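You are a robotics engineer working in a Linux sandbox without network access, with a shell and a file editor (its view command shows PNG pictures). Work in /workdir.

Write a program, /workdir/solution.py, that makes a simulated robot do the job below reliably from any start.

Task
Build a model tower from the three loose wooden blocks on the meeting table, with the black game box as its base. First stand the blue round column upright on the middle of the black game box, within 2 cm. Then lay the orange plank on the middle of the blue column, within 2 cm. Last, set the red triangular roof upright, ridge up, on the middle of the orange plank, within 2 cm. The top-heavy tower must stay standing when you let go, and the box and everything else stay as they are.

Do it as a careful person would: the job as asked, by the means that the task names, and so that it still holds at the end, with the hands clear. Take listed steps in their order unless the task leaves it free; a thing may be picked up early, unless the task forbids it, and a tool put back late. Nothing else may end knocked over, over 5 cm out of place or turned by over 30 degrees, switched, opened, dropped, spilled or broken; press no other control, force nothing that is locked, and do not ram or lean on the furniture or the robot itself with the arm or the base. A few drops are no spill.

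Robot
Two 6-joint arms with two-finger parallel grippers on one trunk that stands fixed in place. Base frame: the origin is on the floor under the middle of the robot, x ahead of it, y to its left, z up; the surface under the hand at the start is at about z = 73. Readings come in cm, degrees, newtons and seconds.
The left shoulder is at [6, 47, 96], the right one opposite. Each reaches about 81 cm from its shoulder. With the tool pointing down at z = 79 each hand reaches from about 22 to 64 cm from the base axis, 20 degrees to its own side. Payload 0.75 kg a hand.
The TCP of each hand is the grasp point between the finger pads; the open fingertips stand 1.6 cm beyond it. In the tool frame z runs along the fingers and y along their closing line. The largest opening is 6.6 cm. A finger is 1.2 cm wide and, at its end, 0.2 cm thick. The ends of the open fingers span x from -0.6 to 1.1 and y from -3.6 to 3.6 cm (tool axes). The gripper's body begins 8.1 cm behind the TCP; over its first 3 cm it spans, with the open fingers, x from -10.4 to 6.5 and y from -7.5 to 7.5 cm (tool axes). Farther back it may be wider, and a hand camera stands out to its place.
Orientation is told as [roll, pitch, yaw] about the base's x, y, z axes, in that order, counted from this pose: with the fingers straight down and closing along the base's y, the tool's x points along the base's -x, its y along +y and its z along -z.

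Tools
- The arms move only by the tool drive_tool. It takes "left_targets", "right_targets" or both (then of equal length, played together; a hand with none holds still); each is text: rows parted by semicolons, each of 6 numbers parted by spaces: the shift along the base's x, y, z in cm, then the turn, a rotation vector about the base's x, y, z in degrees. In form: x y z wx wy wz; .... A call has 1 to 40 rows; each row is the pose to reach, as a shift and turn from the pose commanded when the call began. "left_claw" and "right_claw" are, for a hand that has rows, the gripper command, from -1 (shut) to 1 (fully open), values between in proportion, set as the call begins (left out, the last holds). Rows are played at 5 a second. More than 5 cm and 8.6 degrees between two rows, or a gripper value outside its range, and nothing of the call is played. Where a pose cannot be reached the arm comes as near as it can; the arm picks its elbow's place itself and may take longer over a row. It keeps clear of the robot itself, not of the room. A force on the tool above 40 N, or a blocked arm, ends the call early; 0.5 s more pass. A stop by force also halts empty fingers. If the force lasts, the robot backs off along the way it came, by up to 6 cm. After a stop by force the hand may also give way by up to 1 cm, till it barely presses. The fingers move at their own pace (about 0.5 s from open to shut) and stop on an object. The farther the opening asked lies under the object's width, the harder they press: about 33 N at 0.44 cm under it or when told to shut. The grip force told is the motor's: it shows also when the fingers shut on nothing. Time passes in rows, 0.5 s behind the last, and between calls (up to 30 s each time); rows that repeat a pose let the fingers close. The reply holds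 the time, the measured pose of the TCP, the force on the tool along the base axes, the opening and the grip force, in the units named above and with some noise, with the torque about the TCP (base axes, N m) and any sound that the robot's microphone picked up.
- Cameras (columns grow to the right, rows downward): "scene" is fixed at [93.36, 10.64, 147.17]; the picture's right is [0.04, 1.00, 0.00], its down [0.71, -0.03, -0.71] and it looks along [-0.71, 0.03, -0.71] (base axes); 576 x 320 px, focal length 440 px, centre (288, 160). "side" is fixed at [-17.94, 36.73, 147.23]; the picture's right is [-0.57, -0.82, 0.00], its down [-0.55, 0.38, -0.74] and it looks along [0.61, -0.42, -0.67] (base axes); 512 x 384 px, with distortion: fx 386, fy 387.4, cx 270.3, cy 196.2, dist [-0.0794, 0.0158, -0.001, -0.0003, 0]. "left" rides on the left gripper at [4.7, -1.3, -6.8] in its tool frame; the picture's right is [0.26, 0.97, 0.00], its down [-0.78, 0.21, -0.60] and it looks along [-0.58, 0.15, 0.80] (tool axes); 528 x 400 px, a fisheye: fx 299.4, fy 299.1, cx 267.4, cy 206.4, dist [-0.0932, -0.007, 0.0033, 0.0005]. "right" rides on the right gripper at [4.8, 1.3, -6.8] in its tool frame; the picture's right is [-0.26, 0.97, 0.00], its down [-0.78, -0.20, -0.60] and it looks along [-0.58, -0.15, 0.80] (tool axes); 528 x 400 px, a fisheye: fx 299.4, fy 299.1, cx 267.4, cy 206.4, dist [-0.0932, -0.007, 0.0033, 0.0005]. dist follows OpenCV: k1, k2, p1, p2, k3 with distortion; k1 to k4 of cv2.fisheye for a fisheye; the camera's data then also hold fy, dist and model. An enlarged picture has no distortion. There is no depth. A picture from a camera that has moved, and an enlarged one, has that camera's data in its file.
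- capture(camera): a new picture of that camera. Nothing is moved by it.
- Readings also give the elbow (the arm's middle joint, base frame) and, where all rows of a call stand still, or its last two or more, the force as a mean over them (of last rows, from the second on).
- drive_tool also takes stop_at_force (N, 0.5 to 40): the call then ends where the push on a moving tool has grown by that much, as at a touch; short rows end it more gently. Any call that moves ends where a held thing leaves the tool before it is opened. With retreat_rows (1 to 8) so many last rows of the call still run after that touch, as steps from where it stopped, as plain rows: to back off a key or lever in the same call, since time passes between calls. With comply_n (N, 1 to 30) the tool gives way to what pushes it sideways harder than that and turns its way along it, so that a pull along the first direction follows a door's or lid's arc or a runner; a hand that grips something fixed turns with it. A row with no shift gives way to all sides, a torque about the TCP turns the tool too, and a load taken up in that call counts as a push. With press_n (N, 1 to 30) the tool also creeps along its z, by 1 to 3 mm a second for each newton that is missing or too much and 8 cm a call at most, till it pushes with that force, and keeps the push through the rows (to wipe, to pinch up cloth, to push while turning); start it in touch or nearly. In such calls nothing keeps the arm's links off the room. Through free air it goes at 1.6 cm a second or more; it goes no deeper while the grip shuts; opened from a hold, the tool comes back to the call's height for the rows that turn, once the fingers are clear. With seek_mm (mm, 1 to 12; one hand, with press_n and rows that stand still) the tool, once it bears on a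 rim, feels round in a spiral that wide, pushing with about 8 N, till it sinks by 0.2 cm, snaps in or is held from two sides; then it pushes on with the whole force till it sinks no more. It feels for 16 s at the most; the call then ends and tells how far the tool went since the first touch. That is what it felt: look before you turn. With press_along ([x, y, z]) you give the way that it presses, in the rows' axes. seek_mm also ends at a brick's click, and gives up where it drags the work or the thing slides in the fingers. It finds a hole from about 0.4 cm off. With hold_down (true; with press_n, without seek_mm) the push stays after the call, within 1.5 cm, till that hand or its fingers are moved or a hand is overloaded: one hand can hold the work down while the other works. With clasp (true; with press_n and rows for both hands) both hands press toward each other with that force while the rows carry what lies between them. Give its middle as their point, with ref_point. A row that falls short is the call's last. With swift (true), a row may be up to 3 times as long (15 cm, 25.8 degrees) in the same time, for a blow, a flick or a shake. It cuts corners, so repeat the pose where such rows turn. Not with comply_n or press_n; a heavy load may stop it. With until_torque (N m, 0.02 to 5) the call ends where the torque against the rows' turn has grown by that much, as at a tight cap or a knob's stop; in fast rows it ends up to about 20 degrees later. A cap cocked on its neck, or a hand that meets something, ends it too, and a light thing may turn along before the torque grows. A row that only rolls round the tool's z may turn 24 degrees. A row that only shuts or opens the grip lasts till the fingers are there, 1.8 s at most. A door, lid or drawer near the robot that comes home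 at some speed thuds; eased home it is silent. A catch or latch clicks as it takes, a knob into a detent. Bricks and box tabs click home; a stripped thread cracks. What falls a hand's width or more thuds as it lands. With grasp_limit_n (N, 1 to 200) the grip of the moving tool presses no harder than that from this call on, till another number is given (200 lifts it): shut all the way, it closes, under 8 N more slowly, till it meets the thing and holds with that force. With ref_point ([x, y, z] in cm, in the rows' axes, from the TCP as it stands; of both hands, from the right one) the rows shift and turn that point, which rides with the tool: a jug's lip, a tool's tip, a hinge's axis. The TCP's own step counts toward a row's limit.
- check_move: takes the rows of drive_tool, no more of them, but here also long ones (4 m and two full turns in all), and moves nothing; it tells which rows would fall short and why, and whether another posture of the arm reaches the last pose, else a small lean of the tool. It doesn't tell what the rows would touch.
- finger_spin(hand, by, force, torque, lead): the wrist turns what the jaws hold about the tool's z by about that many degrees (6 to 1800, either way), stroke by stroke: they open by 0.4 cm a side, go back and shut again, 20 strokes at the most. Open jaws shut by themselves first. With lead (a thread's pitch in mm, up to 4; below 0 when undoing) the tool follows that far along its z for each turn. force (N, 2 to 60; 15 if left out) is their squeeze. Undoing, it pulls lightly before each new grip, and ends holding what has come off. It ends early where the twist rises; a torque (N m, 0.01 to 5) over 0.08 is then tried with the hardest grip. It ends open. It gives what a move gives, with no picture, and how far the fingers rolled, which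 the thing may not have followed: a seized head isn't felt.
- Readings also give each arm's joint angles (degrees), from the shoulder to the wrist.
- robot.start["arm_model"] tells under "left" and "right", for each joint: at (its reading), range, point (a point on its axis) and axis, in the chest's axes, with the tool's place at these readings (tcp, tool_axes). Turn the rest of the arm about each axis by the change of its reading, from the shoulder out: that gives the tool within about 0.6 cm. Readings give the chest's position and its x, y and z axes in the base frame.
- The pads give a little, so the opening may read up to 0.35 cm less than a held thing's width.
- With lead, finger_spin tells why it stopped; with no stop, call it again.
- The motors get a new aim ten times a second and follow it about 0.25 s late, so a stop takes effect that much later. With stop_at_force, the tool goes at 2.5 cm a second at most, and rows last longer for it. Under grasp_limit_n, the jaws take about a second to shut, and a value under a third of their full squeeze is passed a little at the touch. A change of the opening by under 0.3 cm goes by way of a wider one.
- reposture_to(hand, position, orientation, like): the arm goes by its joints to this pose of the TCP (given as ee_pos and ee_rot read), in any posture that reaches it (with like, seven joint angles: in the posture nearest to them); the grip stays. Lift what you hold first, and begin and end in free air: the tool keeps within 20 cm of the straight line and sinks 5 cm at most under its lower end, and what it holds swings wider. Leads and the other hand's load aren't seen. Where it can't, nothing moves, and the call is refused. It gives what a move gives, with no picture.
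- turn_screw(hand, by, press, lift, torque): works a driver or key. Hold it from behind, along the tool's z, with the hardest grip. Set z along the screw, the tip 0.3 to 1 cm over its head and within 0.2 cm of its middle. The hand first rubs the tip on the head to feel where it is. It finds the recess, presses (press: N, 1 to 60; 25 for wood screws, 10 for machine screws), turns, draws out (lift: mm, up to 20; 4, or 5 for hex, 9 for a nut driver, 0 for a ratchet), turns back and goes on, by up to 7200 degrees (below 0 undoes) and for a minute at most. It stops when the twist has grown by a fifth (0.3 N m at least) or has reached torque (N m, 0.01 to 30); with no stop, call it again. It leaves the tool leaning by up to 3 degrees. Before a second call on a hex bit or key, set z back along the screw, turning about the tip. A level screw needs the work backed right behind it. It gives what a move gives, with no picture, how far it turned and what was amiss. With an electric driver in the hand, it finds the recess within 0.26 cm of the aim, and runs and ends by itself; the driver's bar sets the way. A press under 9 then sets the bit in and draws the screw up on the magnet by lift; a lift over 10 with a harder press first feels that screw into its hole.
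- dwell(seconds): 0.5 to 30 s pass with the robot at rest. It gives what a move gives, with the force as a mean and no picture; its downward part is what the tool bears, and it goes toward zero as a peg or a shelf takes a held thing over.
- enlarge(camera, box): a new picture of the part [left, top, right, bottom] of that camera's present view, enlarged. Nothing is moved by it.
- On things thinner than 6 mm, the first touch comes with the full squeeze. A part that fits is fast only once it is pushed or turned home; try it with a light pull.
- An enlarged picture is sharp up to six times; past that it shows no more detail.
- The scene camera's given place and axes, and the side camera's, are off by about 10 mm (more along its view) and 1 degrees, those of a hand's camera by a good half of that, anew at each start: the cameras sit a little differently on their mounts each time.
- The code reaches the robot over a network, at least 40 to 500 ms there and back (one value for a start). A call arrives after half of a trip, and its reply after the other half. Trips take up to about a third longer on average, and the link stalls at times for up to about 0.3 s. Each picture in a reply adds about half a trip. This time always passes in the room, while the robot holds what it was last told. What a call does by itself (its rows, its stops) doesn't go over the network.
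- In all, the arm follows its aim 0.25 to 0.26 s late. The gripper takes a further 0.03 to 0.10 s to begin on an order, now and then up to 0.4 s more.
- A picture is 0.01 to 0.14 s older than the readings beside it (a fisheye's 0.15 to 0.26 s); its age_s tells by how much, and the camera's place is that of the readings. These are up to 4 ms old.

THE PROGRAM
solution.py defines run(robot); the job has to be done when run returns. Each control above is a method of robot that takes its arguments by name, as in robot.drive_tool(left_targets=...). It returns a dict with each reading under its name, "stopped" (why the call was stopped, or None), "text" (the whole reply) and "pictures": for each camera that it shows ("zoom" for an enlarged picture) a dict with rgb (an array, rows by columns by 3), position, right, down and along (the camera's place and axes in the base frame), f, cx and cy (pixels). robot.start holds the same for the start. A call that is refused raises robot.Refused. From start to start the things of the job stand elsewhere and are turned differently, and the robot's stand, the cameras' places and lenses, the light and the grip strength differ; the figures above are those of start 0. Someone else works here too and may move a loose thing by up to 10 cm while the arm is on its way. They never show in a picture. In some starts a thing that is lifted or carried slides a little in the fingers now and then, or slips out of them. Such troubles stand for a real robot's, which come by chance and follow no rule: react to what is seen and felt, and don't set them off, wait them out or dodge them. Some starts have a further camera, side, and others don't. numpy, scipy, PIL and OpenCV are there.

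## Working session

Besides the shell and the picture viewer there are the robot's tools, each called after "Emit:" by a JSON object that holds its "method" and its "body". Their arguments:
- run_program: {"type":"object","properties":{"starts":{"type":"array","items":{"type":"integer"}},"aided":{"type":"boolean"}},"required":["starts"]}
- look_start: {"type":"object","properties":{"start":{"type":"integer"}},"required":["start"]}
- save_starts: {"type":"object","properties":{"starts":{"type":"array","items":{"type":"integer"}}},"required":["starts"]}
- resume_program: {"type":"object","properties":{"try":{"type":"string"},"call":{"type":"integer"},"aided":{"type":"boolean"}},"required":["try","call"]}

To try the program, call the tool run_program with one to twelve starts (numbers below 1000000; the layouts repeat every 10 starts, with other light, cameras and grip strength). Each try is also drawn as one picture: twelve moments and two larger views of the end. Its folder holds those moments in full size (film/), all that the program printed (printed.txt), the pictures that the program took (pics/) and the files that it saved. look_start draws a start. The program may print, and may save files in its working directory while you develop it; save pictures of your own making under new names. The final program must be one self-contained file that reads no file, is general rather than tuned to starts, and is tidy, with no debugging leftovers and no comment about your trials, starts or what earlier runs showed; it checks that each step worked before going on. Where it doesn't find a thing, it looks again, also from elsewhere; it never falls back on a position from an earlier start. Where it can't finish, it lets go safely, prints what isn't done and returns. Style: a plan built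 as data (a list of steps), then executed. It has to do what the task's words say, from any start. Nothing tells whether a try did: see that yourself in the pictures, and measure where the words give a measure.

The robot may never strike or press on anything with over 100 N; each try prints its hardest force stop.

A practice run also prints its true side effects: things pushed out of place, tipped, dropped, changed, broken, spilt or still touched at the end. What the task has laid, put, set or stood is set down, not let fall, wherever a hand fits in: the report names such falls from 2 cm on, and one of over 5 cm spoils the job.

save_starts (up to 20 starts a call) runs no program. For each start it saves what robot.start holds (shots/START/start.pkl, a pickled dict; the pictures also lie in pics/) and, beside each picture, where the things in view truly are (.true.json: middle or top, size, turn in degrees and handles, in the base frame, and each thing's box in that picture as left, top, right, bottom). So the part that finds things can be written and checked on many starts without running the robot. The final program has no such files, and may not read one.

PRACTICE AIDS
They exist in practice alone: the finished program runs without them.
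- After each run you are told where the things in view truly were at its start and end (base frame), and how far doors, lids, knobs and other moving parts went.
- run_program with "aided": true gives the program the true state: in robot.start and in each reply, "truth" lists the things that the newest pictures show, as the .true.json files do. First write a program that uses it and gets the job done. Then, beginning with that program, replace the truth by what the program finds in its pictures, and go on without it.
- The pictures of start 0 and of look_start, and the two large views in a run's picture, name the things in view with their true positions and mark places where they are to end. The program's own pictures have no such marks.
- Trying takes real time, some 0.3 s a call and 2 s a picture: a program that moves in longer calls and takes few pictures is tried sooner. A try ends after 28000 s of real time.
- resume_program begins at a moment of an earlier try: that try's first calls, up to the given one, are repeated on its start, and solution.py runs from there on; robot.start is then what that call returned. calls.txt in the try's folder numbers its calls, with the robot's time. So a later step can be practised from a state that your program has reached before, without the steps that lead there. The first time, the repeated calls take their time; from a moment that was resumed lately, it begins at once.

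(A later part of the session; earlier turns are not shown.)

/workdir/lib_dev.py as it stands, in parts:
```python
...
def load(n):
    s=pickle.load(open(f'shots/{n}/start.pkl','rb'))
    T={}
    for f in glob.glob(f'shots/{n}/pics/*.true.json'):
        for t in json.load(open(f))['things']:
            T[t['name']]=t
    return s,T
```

View /workdir/view/a.png

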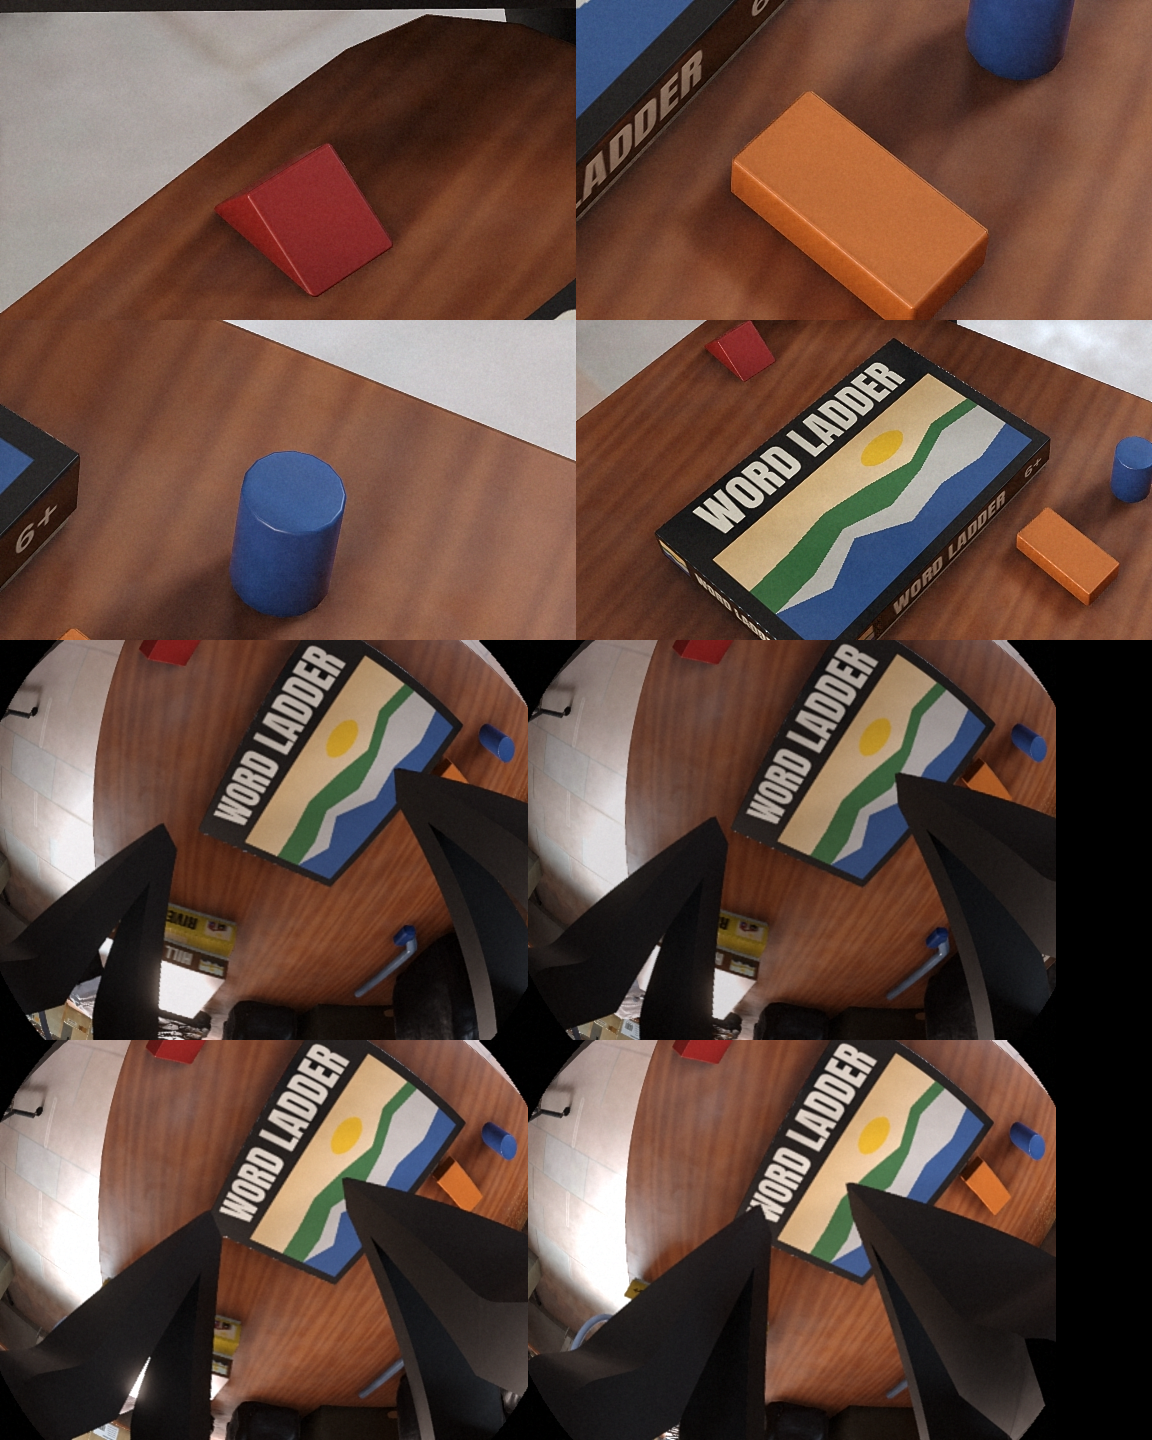

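```bash
mkdir -p /workdir/src; cd /workdir; cat > src/base0.py <<'E'
import pickle, time, numpy as np
from scipy.spatial.transform import Rotation as Rot
DOWN=np.diag([-1.,1.,-1.])
def rotv(v): return Rot.from_rotvec(v,degrees=True).as_matrix()
def vec(R): return Rot.from_matrix(R).as_rotvec(degrees=True)
def pose(R,p):
    T=np.eye(4);T[:3,:3]=R;T[:3,3]=p;return T
def read_pose(r,h): return pose(Rot.from_euler('xyz',r[h+'_ee_rot'],degrees=True).as_matrix()@DOWN,r[h+'_ee_pos'])
def aim(p,yaw,lean): return pose(rotv([0,0,yaw])@rotv([0,-lean,0])@DOWN,p)
class Arm:
    def __init__(s,robot,h,log):
        s.r=robot;s.h=h;s.last=robot.start;s.log=log
        s.cmd=pose(DOWN,robot.start[h+'_ee_pos'])
        s.sh=np.array([6,47 if h=='left' else -47,96.])
    def T(s): return read_pose(s.last,s.h)
    def shift(s,dp,dw,hold=0,step=3.0,tag='',**k):
        dp=np.array(dp,float);dw=np.array(dw,float)
        n=int(max(1,np.ceil(np.linalg.norm(dp)/step),np.ceil(np.linalg.norm(dw)/7)))
        fr=[(i+1)/n for i in range(n)]+[1]*hold
        rows=';'.join(' '.join('%.3f'%v for v in np.r_[dp*f,dw*f]) for f in fr)
        s.last=s.r.drive_tool(**{s.h+'_targets':rows},**k)
        s.cmd=pose(rotv(dw)@s.cmd[:3,:3],s.cmd[:3,3]+dp)
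        s.log.append(('move',s.h,s.cmd.copy(),s.last,tag))
        if s.last['stopped']: print('STOP',s.last['stopped'])
    def to(s,T,**k):
        s.shift(T[:3,3]-s.cmd[:3,3],vec(T[:3,:3]@s.cmd[:3,:3].T),**k)
    def err(s,T):
        M=s.T();return T[:3,3]-M[:3,3],vec(T[:3,:3]@M[:3,:3].T)
    def snap(s):
        r=s.r.capture(camera=s.h); s.log.append(('pic',s.h,s.cmd.copy(),s.last,r)); return r
    def az(s,p): return np.degrees(np.arctan2(p[1]-s.sh[1],p[0]-s.sh[0]))
E
cat > src/exp1.py <<'E'
def run(robot):
    np.set_printoptions(precision=2,suppress=True,linewidth=200)
    log=[('start',robot.start)]
    T={t['name']:t for t in robot.start['truth']}
    L,R=Arm(robot,'left',log),Arm(robot,'right',log)
    b=np.array(T['game box']['centre'])
    L.to(aim([30,38,102],0,0))
    R.to(aim([30,-35,102],0,0))
    p=robot.start['pictures']['scene']; d=b-p['position']; c=np.array([p['cx']+p['f']*(d@p['right'])/(d@p['along']),p['cy']+p['f']*(d@p['down'])/(d@p['along'])])
    log.append(('zoom',robot.enlarge(camera='scene',box=[int(c[0]-100),int(c[1]-70),int(c[0]+100),int(min(320,c[1]+70))])))
    rng=np.random.default_rng(1)
    for A,home in((R,[30,-35,102]),(L,[30,38,102])):
        for i in range(9):
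            for t in range(1000):
                p=b+[rng.uniform(-8,5),rng.uniform(-8,8),rng.uniform(9,20)]
                lean=rng.uniform(0,40); yaw=A.az(p)+rng.uniform(-45,45)
                G=aim(p,yaw,lean)
                if np.linalg.norm(p-20*G[:3,2]-A.sh)<57: break
            A.to(G); 
            print(A.h,'goal',p,round(yaw),round(lean),'dist',np.linalg.norm(p-20*G[:3,2]-A.sh).round(1),A.last[A.h+'_joint angles'])
            print('   ',*A.err(G),A.last[A.h+'_ft_force'])
            if i%3==0:
                A.last=robot.dwell(seconds=1);print('  d',*A.err(G),A.last[A.h+'_ft_force'])
            for k in range(4):
                A.shift(*A.err(G)); print('   ',*A.err(G),A.last[A.h+'_ft_force'])
            A.last=robot.dwell(seconds=0.5);print('  d',*A.err(G),A.last[A.h+'_ft_force'])
            A.snap()
            if i<2:
                for cam in ('scene','side'):
                    p=robot.start['pictures'][cam]; d=G[:3,3]-8*G[:3,2]-p['position']; c=np.array([p['cx']+p['f']*(d@p['right'])/(d@p['along']),p['cy']+p['f']*(d@p['down'])/(d@p['along'])])
                    try: log.append(('zoom',robot.enlarge(camera=cam,box=[int(c[0]-80),int(max(0,c[1]-80)),int(c[0]+80),int(min(320,c[1]+80))]),A.h,A.last))
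                    except robot.Refused as e: print(e)
        A.to(aim(home,0,0))
    pickle.dump(log,open('log.pkl','wb'))
E
cat src/base0.py src/exp1.py > solution.py
```

```text
(no output)
```

Emit:
{"method": "run_program", "body": {"starts": [5], "aided": true}}

```text
start 5: the program ran to its end; ended at 168 s after 145 calls; force stops 0; side effects: none; picture: runs/003_start5/film.png
truly, at the start (base frame, cm): toy column middle [42.2, 23.0, 75.5], turned 50.0 degrees; game box middle [36.2, 6.5, 75.0], turned 127.0 degrees; toy plank middle [55.2, 18.5, 74.0], turned -135.0 degrees; toy roof middle [25.7, -17.3, 74.7], turned -135.0 degrees; torn carton front flap middle [51.2, 58.0, 96.6], turned to 100.0 degrees (shut 0.0, open 130.0); bag of wetsuits middle [69.2, 48.5, 91.3], turned -118.0 degrees; torn carton middle [69.2, 48.5, 83.0], turned -118.0 degrees
truly, at the end (base frame, cm): toy column middle [42.2, 23.0, 75.5], turned 50.0 degrees; game box middle [36.2, 6.5, 75.0], turned 127.0 degrees; toy plank middle [55.2, 18.5, 74.0], turned -135.0 degrees; toy roof middle [25.7, -17.3, 74.7], turned -135.0 degrees; torn carton front flap middle [51.2, 58.0, 96.6], turned to 100.0 degrees (shut 0.0, open 130.0); bag of wetsuits middle [69.2, 48.5, 91.3], turned -118.0 degrees
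truly, parts that move: torn carton front flap turns from 0 (shut) to 130 (open) degrees: 100 at the start, 100 to 100 on the way, 100 at the end
 0.11 -0.38] [5.5, -6.3, -2.0]
    [-0.04 -0.03 -0.18] [ 0.13  0.24 -0.04] [0.4, -0.3, -4.6]
  d [-0.03 -0.02 -0.2 ] [0.13 0.24 0.06] [1.4, -1.2, -4.6]
left goal [37.19  1.36 88.36] -77 0 dist 56.6 [55.3, 44.3, 0.0, 55.5, 0.4, 80.2, -21.8]
    [ 0.14 -0.55  0.17] [-0.04 -0.42 -0.03] [-10.6, 17.7, -1.1]
    [ 0.02 -0.01  0.02] [-0.35 -0.39 -0.13] [-12.7, 19.3, -0.7]
    [-0.08  0.09  0.01] [-0.32 -0.07  0.07] [-12.4, 18.8, -0.6]
    [-0.15  0.19  0.18] [0.04 0.11 0.17] [6.0, -8.3, 4.6]
    [ 0.04 -0.07  0.65] [-0.59 -0.24  0.17] [9.6, -12.9, 1.9]
  d [ 0.06 -0.08  0.67] [-0.59 -0.24  0.17] [8.9, -12.7, 1.8]
left goal [33.68  0.19 90.96] -39 15 dist 51.5 [61.0, 33.5, 0.0, 74.2, -6.2, 60.7, 24.2]
    [-0.17 -0.34  1.81] [-1.99 -1.37  0.  ] [11.2, -17.8, -1.7]
    [-0.08  0.06  0.15] [-0.31  0.23 -0.13] [7.3, -12.5, -2.2]
    [ 0.11  0.1  -0.08] [0.25 0.16 0.2 ] [9.1, -18.2, -0.8]
    [ 0.15  0.1  -0.07] [0.33 0.1  0.22] [9.3, -17.5, -0.9]
    [ 0.17 -0.04 -0.06] [-0.07 -0.09  0.07] [1.5, -3.3, -5.2]
  d [ 0.15 -0.04 -0.1 ] [-0.01 -0.01 -0.03] [0.7, -3.6, -5.1]
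left goal [36.7   5.4  93.54] -26 25 dist 47.0 [58.8, 23.0, 0.0, 88.4, -17.3, 50.5, 41.5]
    [0.03 0.16 1.54] [-1.94 -1.26  0.32] [8.6, -16.0, -1.5]
  d [-0.01  0.12  1.51] [-1.72 -1.04  0.15] [8.1, -14.6, -0.2]
    [-0.05 -0.02  0.08] [-0.29 -0.18  0.17] [9.2, -14.8, -0.5]
    [-0.12 -0.16  0.07] [-0.11  0.18 -0.43] [9.3, -15.2, 0.5]
    [-0.03 -0.12  0.01] [ 0.04 -0.12 -0.31] [7.3, -13.1, -2.4]
    [-0.02 -0.12 -0.01] [-0.04 -0.08 -0.05] [3.2, -4.2, -5.4]
  d [-0.03 -0.1  -0.04] [ 0.09 -0.03 -0.01] [4.1, -5.2, -4.5]
left goal [32.64  7.2  86.16] -79 40 dist 36.9 [48.2, 18.3, 0.0, 115.5, 61.7, 21.9, -85.2]
    [-0.21  0.12 -0.34] [-0.2   0.28  0.33] [0.7, -2.3, 3.6]
    [ 0.09 -0.05  0.03] [ 0.14 -0.44  0.07] [1.5, -2.1, 4.8]
    [ 0.03 -0.06  0.08] [ 0.38 -0.08 -0.18] [1.4, -1.9, 4.1]
    [ 0.06 -0.31  0.31] [-0.42 -0.16 -0.25] [-4.1, 3.5, 2.4]
    [ 0.11 -0.23  0.22] [-0.39 -0.31  0.08] [-6.3, 6.6, 2.9]
  d [ 0.1 -0.2  0.2] [-0.4  -0.31  0.18] [-6.7, 7.0, 3.5]
left goal [31.54 -0.33 86.84] -44 31 dist 44.9 [65.2, 26.5, 0.0, 96.3, -21.2, 30.7, 37.1]
    [-0.14 -0.58  0.21] [-0.49 -0.26  0.06] [-4.5, 13.5, 1.7]
    [-0.03 -0.01  0.01] [-0.2   0.16 -0.19] [-4.7, 13.1, 2.5]
    [0.03 0.12 0.02] [-0.14  0.1   0.06] [-5.3, 13.2, 1.9]
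    [0.16 0.21 0.04] [ 0.1  -0.27 -0.09] [-2.9, 4.6, 2.6]
    [0.11 0.21 0.04] [ 0.04 -0.08  0.41] [0.2, -2.9, 1.8]
  d [0.08 0.18 0.04] [-0.09 -0.09  0.36] [0.0, -2.6, 1.6]
```

```bash
cd /workdir; ls runs; cat runs/*start5/printed.txt | head -75
```

```text
002_start0
003_start5
right goal [34.85 13.71 85.59] 48 38 dist 55.8 [67.9, 49.9, 0.0, 57.6, -19.1, 39.3, 31.4]
    [ 0.03  0.57 -0.16] [ 1.   -0.91 -0.06] [-9.3, -23.9, 1.6]
  d [-0.04  0.42 -0.21] [ 0.85 -0.77 -0.06] [-7.3, -23.8, 2.3]
    [-0.03  0.12  0.06] [ 0.16 -0.04  0.1 ] [-8.0, -20.7, 2.4]
    [-0.03 -0.02  0.1 ] [ 0.03 -0.03  0.04] [-9.1, -25.0, 2.3]
    [-0.02 -0.04  0.09] [-0.04  0.04  0.04] [-6.5, -15.3, 1.8]
    [ 0.01 -0.07  0.09] [-0.04  0.04 -0.06] [-0.7, -4.1, 1.6]
  d [ 0.04 -0.06  0.11] [-0.04  0.04 -0.06] [-1.3, -3.0, 2.3]
right goal [38.    7.11 87.63] 42 32 dist 53.7 [62.9, 44.2, 0.0, 65.8, -15.4, 43.1, 29.4]
    [0.29 0.05 1.94] [ 1.55 -1.08 -0.45] [10.6, 21.8, -4.8]
    [0.08 0.12 0.16] [ 0.42 -0.48 -0.01] [11.0, 23.2, -2.8]
    [-0.09  0.18  0.11] [0.48 0.11 0.05] [12.2, 23.3, -3.2]
    [-0.06  0.   -0.08] [-0.17  0.07  0.04] [11.8, 23.5, -1.7]
    [-0.05  0.   -0.09] [-0.17  0.07  0.04] [11.6, 21.9, -3.0]
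  d [-0.05  0.01 -0.11] [-0.24  0.14  0.04] [9.8, 20.6, -2.1]
right goal [34.1   0.64 88.43] 38 8 dist 54.1 [60.8, 40.4, 0.0, 65.3, -3.3, 69.1, 23.7]
    [0.5  0.41 1.42] [ 1.96 -1.05 -0.01] [-2.3, -2.1, -6.5]
    [0.13 0.08 0.76] [ 0.91 -0.99 -0.21] [-0.4, -0.3, -6.7]
    [-0.2  -0.3  -0.52] [-0.94  0.23 -0.11] [9.1, 16.7, -2.1]
    [-0.32 -0.12 -0.54] [-0.48  0.46  0.27] [7.3, 12.0, -3.3]
    [-0.14  0.17 -0.06] [-0.02  0.19  0.2 ] [11.3, 18.3, 0.9]
  d [-0.12  0.17 -0.06] [-0.02  0.19  0.1 ] [10.6, 18.1, -0.1]
right goal [37.95  2.99 89.34] 99 39 dist 51.3 [47.9, 36.8, 0.0, 75.6, 40.6, 49.7, -73.1]
    [ 0.45  0.27 -0.08] [ 0.78 -0.9  -0.36] [-15.5, -15.8, 0.2]
  d [ 0.42  0.26 -0.11] [ 0.7  -1.07 -0.48] [-14.2, -13.5, -0.3]
    [0.08 0.02 0.1 ] [ 0.18 -0.29 -0.29] [-11.8, -14.5, 2.6]
    [-0.1  -0.07 -0.06] [ 0.02  0.08 -0.18] [-10.0, -12.7, 1.0]
    [-0.18 -0.07 -0.1 ] [-0.01  0.23 -0.05] [-1.6, -2.2, 3.0]
    [-0.11 -0.09  0.01] [-0.17 -0.03  0.16] [6.4, 7.9, 3.3]
  d [-0.1  -0.05  0.13] [-0.16 -0.1   0.2 ] [2.9, 3.6, 2.8]
right goal [34.91  0.35 90.86] 69 31 dist 46.9 [55.8, 26.9, 0.0, 88.8, 12.4, 37.0, -21.2]
    [-0.01  0.24  1.33] [ 1.61 -1.84 -0.38] [12.1, 16.2, -2.4]
    [0.02 0.01 0.04] [0.34 0.14 0.12] [10.6, 14.8, -1.4]
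    [ 0.07 -0.09 -0.04] [-0.12  0.05  0.17] [10.0, 15.2, -2.3]
    [ 0.18 -0.15 -0.05] [-0.22  0.08 -0.43] [5.3, 9.8, -5.2]
    [-0.02 -0.03 -0.06] [-0.22  0.08 -0.23] [6.8, 10.3, -4.0]
  d [-0.04 -0.01 -0.09] [-0.22  0.08 -0.13] [6.0, 10.7, -3.3]
right goal [40.12 -0.87 89.81] 14 18 dist 54.2 [57.9, 38.1, 0.0, 65.3, -13.6, 64.0, 47.8]
    [ 0.27  0.25 -0.17] [ 0.18 -0.34 -0.55] [-13.5, -20.4, -2.3]
    [ 0.    0.04 -0.01] [ 0.23 -0.12  0.08] [-12.5, -21.0, -2.4]
    [-0.02  0.02 -0.03] [ 0.2  -0.03  0.18] [-11.6, -19.7, -2.2]
    [-0.04 -0.11 -0.04] [-0.17 -0.12  0.16] [-5.3, -5.8, 1.5]
    [-0.07 -0.16 -0.04] [-0.28 -0.04  0.13] [2.6, 5.2, 4.6]
  d [-0.07 -0.14  0.  ] [-0.28 -0.04  0.13] [2.2, 3.5, 3.7]
right goal [29.26 12.18 93.47] 66 35 dist 53.9 [68.6, 37.9, 0.0, 66.0, -2.0, 43.5, 4.0]
    [-0.15  0.66  1.48] [ 2.09 -1.12  0.3 ] [-4.7, -12.3, -3.7]
  d [-0.1   0.53  1.27] [ 1.78 -1.07 -0.15] [-4.2, -10.5, -3.9]
    [0.08 0.07 0.85] [ 0.9  -0.58 -0.1 ] [-2.4, -7.3, -4.6]
    [ 0.02 -0.11  0.47] [ 0.55  0.11 -0.06] [0.7, 0.5, -5.0]
    [ 0.12 -0.25  0.07] [-0.1  -0.13  0.  ] [0.3, 5.3, -6.1]
    [ 0.07 -0.26 -0.44] [-0.58  0.26 -0.08] [9.6, 26.0, 0.9]
  d [ 0.06 -0.24 -0.45] [-0.58  0.26 -0.08] [9.1, 24.3, 1.0]
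right goal [31.76 -1.39 91.1 ] 91 29 dist 46.1 [54.3, 24.8, 0.0, 90.8, 24.0, 45.3, -50.4]
    [ 0.08 -0.07  1.08] [ 1.61 -1.4  -0.21] [10.9, 14.8, -3.5]
    [ 0.05  0.09 -0.02] [ 0.4  -0.35 -0.35] [12.7, 16.5, -1.2]
    [-0.08  0.06  0.04] [-0.    0.09 -0.01] [11.7, 16.3, -1.5]
    [-0.08  0.07  0.03] [-0.    0.09  0.09] [11.5, 12.8, -1.5]
    [0.02 0.03 0.01] [-0.    0.09  0.09] [13.0, 15.4, -2.1]
  d [0.05 0.04 0.01] [-0.    0.09  0.09] [10.6, 13.4, -1.4]
right goal [31.86  1.94 91.03] 104 32 dist 49.4 [53.5, 29.3, 0.0, 82.3, 31.7, 52.3, -66.5]
    [ 0.33  0.39 -0.24] [ 0.63 -0.89 -0.26] [-11.5, -14.7, -1.9]
    [-0.06  0.02  0.01] [ 0.32 -0.45 -0.04] [-11.4, -15.1, 0.4]
    [-0.29 -0.13 -0.02] [-0.18  0.3  -0.01] [1.6, 0.6, 3.4]
    [-0.16 -0.08  0.12] [-0.02  0.08  0.03] [7.3, 8.4, 4.3]
    [0.04 0.07 0.4 ] [ 0.26 -0.2  -0.08] [8.7, 11.7, 1.8]
  d [0.06 0.07 0.41] [ 0.35 -0.17 -0.08] [2.8, 3.4, -0.7]
left goal [30.16  6.22 93.84] -51 17 dist 45.0 [60.0, 14.4, 0.0, 95.9, -3.1, 53.8, 10.4]
    [-0.07 -0.64 -0.12] [-0.55 -0.44 -0.21] [-5.9, 11.5, -0.2]
  d [-0.15 -0.41 -0.19] [-0.4  -0.32 -0.21] [-4.7, 8.7, 0.8]
    [0.03 0.02 0.  ] [ 0.05 -0.08  0.22] [-2.5, 8.1, 1.0]
    [-0.    0.03  0.12] [-0.2   0.08  0.14] [-5.2, 11.2, 0.0]
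    [0.04 0.08 0.07] [-0.07  0.07  0.16] [-6.3, 12.9, -2.0]
    [0.04 0.09 0.07] [-0.01 -0.01 -0.21] [-1.8, 4.1, 1.6]
  d [0.04 0.1  0.07] [-0.01 -0.01 -0.21] [-2.4, 4.8, 0.4]
left goal [28.52  9.28 94.11] -24 33 dist 38.5 [68.7, 7.8, 0.0, 111.6, -33.7, 42.9, 65.5]
```

```bash
cd /workdir; ls runs/003_start5/pics/*.png | wc -l; python3 -c "
import pickle,cv2,numpy as np
log=pickle.load(open('runs/003_start5/log.pkl','rb'))
z=[list(e[1]['pictures'].values())[0]['rgb'] for e in log if e[0]=='zoom']
print([a.shape for a in z])
def grid(ims,nc,w,h,g=1):
    ims=[cv2.resize(a,(w,int(a.shape[0]*w/a.shape[1])))[:h] for a in ims]
    ims=[np.pad(a,((0,h-a.shape[0]),(0,0),(0,0))) for a in ims]
    while len(ims)%nc: ims.append(ims[0]*0)
    G=np.vstack([np.hstack(ims[i:i+nc]) for i in range(0,len(ims),nc)])[...,::-1]
    return (255*(G/255.)**g).astype(np.uint8)
cv2.imwrite('view/a.png',grid(z,3,560,420,0.6))
p=[list(e[4]['pictures'].values())[0]['rgb'] for e in log if e[0]=='pic']
cv2.imwrite('view/b.png',grid(p,5,340,258))
"
```

```text
31
[(320, 576, 3), (320, 576, 3), (384, 512, 3), (320, 576, 3), (384, 512, 3), (320, 576, 3), (384, 512, 3), (320, 576, 3), (384, 512, 3)]
```

View /workdir/view/a.png

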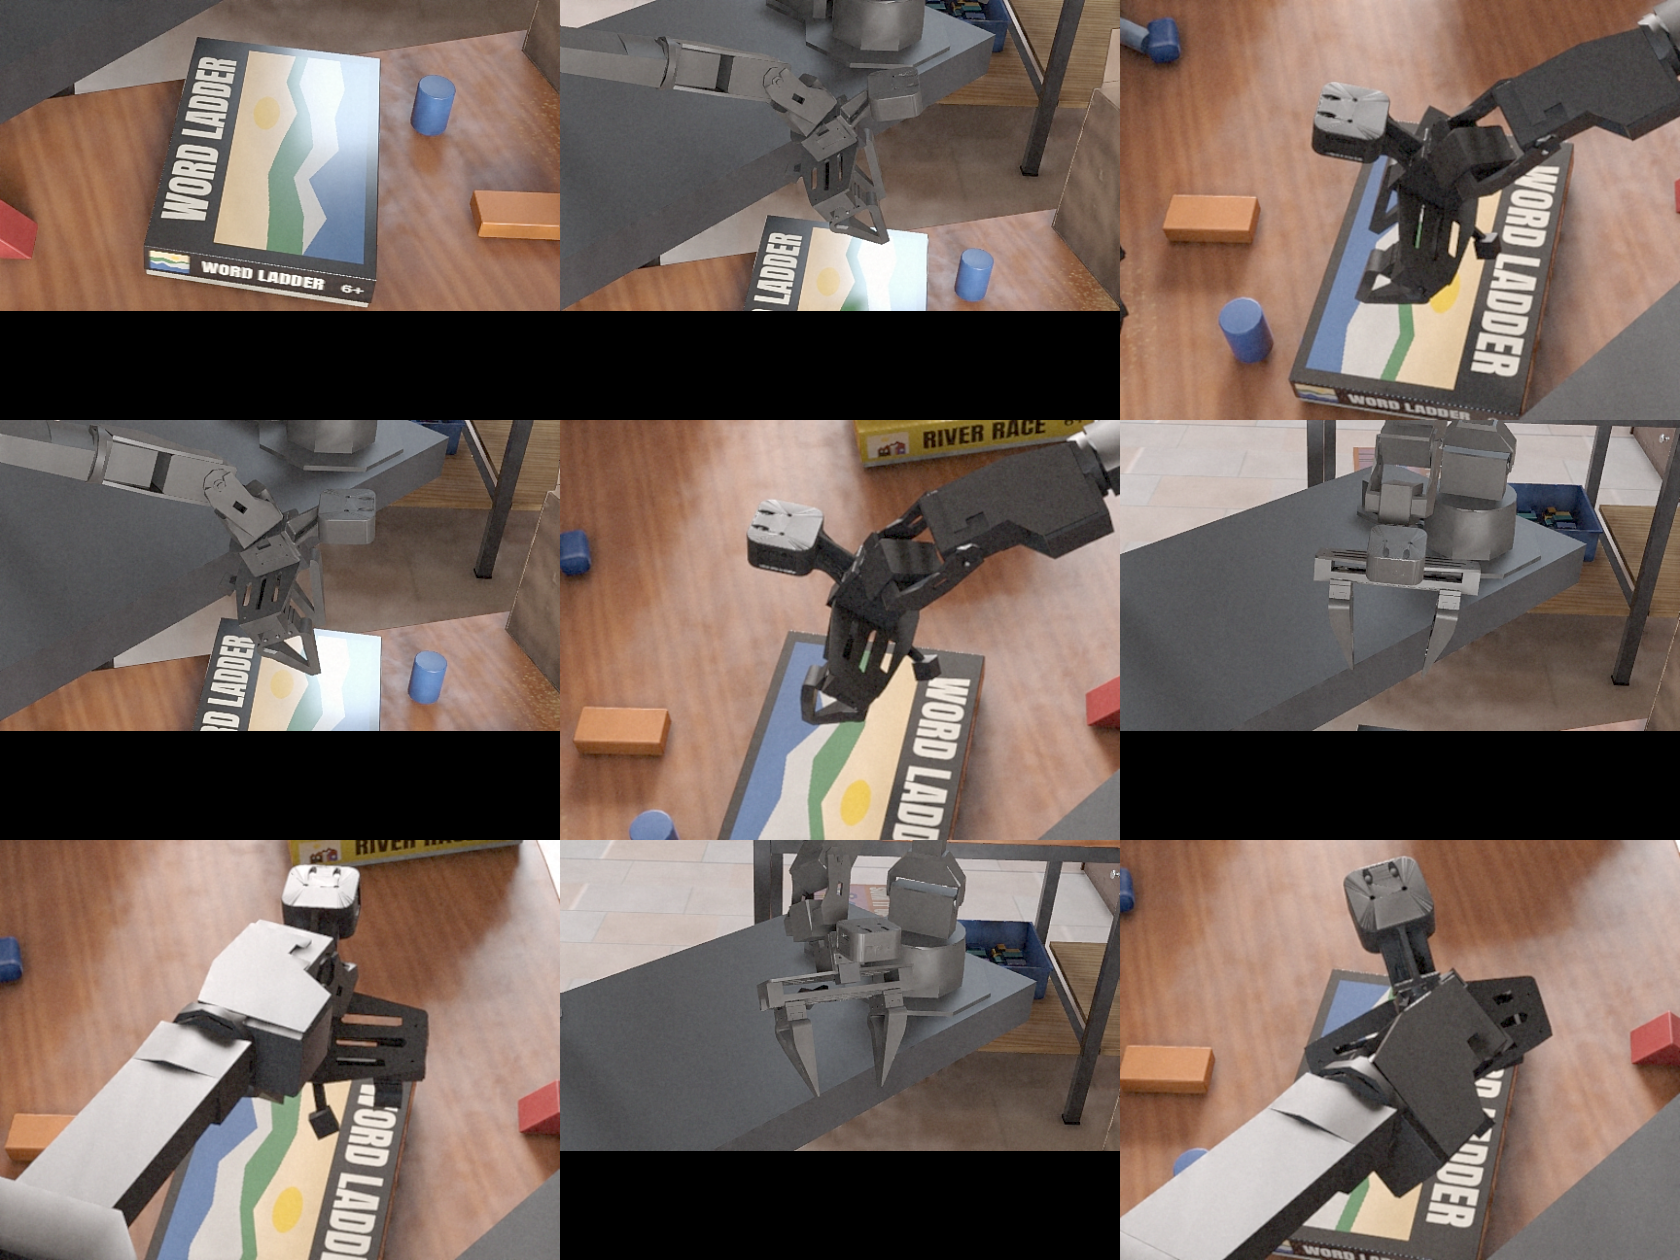

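View /workdir/view/b.png

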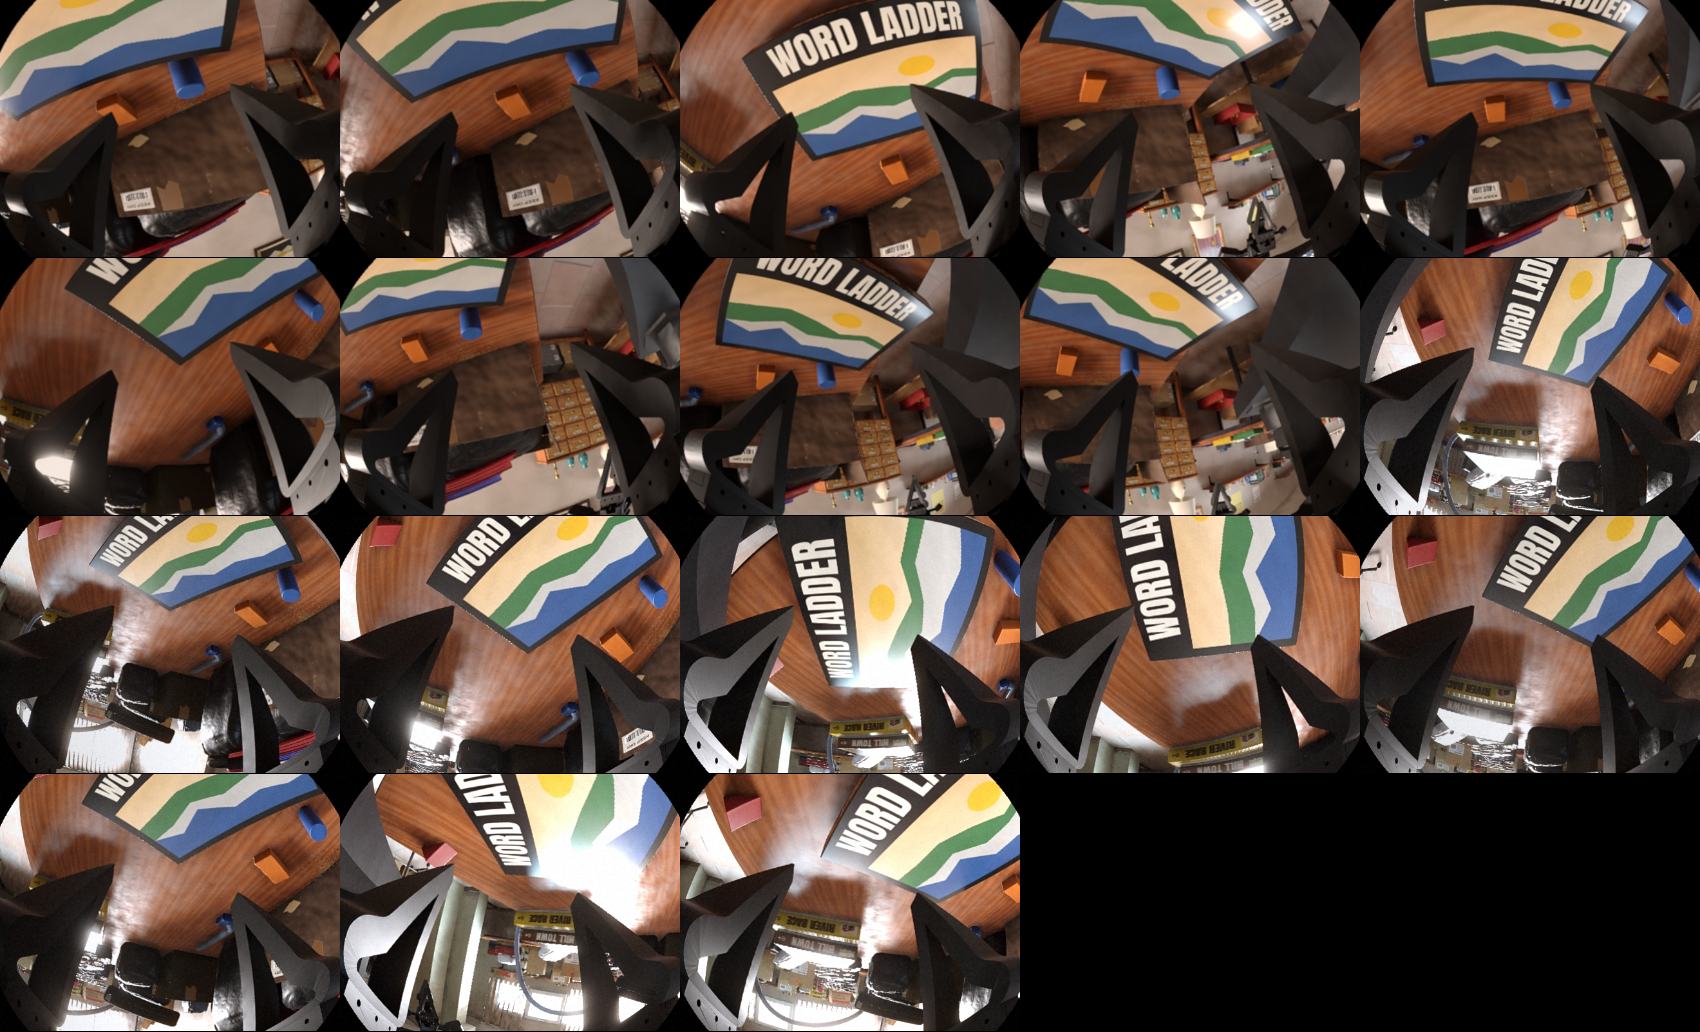

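```bash
cd /workdir; cat > dev_lid.py <<'E'
import pickle,cv2,numpy as np
from scipy.spatial.transform import Rotation as Rot
from scipy.optimize import least_squares
log=pickle.load(open('runs/003_start5/log.pkl','rb'))
p=[list(e[1]['pictures'].values())[0] for e in log if e[0]=='zoom'][0]
im=p['rgb']
# lid corners read off the picture
c0=np.array([[144,246],[197,38],[380,58],[376,281]])*576/560
tiles=[]
for c in c0:
    x,y=c.round().astype(int)
    t=cv2.resize(im[y-12:y+12,x-12:x+12],None,fx=16,fy=16,interpolation=cv2.INTER_NEAREST)
    t=(255*(t/255.)**.6).astype(np.uint8)
    cv2.putText(t,f'{x-12},{y-12}',(2,14),0,0.5,(0,255,0),1)
    for k in range(0,24,4): cv2.line(t,(k*16,0),(k*16,6),(0,255,0)); cv2.line(t,(0,k*16),(6,k*16),(0,255,0))
    tiles.append(t)
cv2.imwrite('view/a.png',np.hstack(tiles)[...,::-1])
E
python3 dev_lid.py
```

```text
(no output)
```

View /workdir/view/a.png

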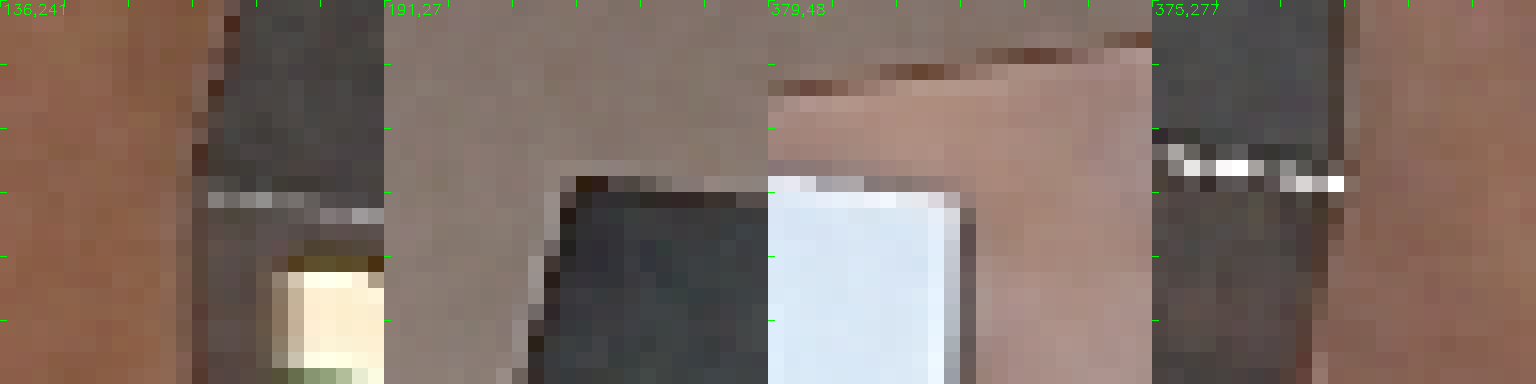

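```bash
cd /workdir; cat > dev_lid.py <<'E'
import pickle,cv2,numpy as np
log=pickle.load(open('runs/003_start5/log.pkl','rb'))
p=[list(e[1]['pictures'].values())[0] for e in log if e[0]=='zoom'][0]
im=p['rgb']
c=np.array([[148.2,253.3],[202.7,38.1],[391.3,60.3],[387.3,288.6]])-.5
B=np.array([[-14,9.5],[14,9.5],[14,-9.5],[-14,-9.5]])
S=50
uv=np.c_[(B[:,0]+15)*S,(10.5-B[:,1])*S]-.5
H=cv2.getPerspectiveTransform(c.astype('f'),uv.astype('f'))
w=cv2.warpPerspective(im,H,(30*S,21*S),flags=cv2.INTER_CUBIC)
cv2.imwrite('view/lid0.png',w[...,::-1])
for x in range(-14,15,2):
    cv2.line(w,((x+15)*S,0),((x+15)*S,21*S),(255,0,255)); cv2.putText(w,str(x),((x+15)*S+2,14),0,.5,(0,255,0))
for y in range(-10,11,2):
    cv2.line(w,(0,int((10.5-y)*S)),(30*S,int((10.5-y)*S)),(255,0,255)); cv2.putText(w,str(y),(2,int((10.5-y)*S)-2),0,.5,(0,255,0))
cv2.imwrite('view/a.png',w[...,::-1])
K=np.array([[p['f'],0,p['cx']-.5],[0,p['f'],p['cy']-.5],[0,0,1]])
ok,r,t=cv2.solvePnP(np.c_[B,np.zeros(4)],c,K,None,flags=cv2.SOLVEPNP_IPPE)
print(cv2.projectPoints(np.c_[B,np.zeros(4)],r,t,K,None)[0][:,0]-c)
R=np.c_[p['right'],p['down'],p['along']]
print(R@t[:,0]+p['position'],R@cv2.Rodrigues(r)[0])
E
python3 dev_lid.py
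```

```text
[[-0.03164272  0.10973176]
 [ 0.02175488 -0.06784283]
 [-0.00367078  0.07118901]
 [ 0.00885098 -0.11527842]]
[35.21660724  6.61992642 75.98554776] [[-6.03974019e-01 -7.96918518e-01  1.05052746e-02]
 [ 7.96978647e-01 -6.03938573e-01  8.24477255e-03]
 [-2.39694698e-04  1.33604573e-02  9.99905941e-01]]
```

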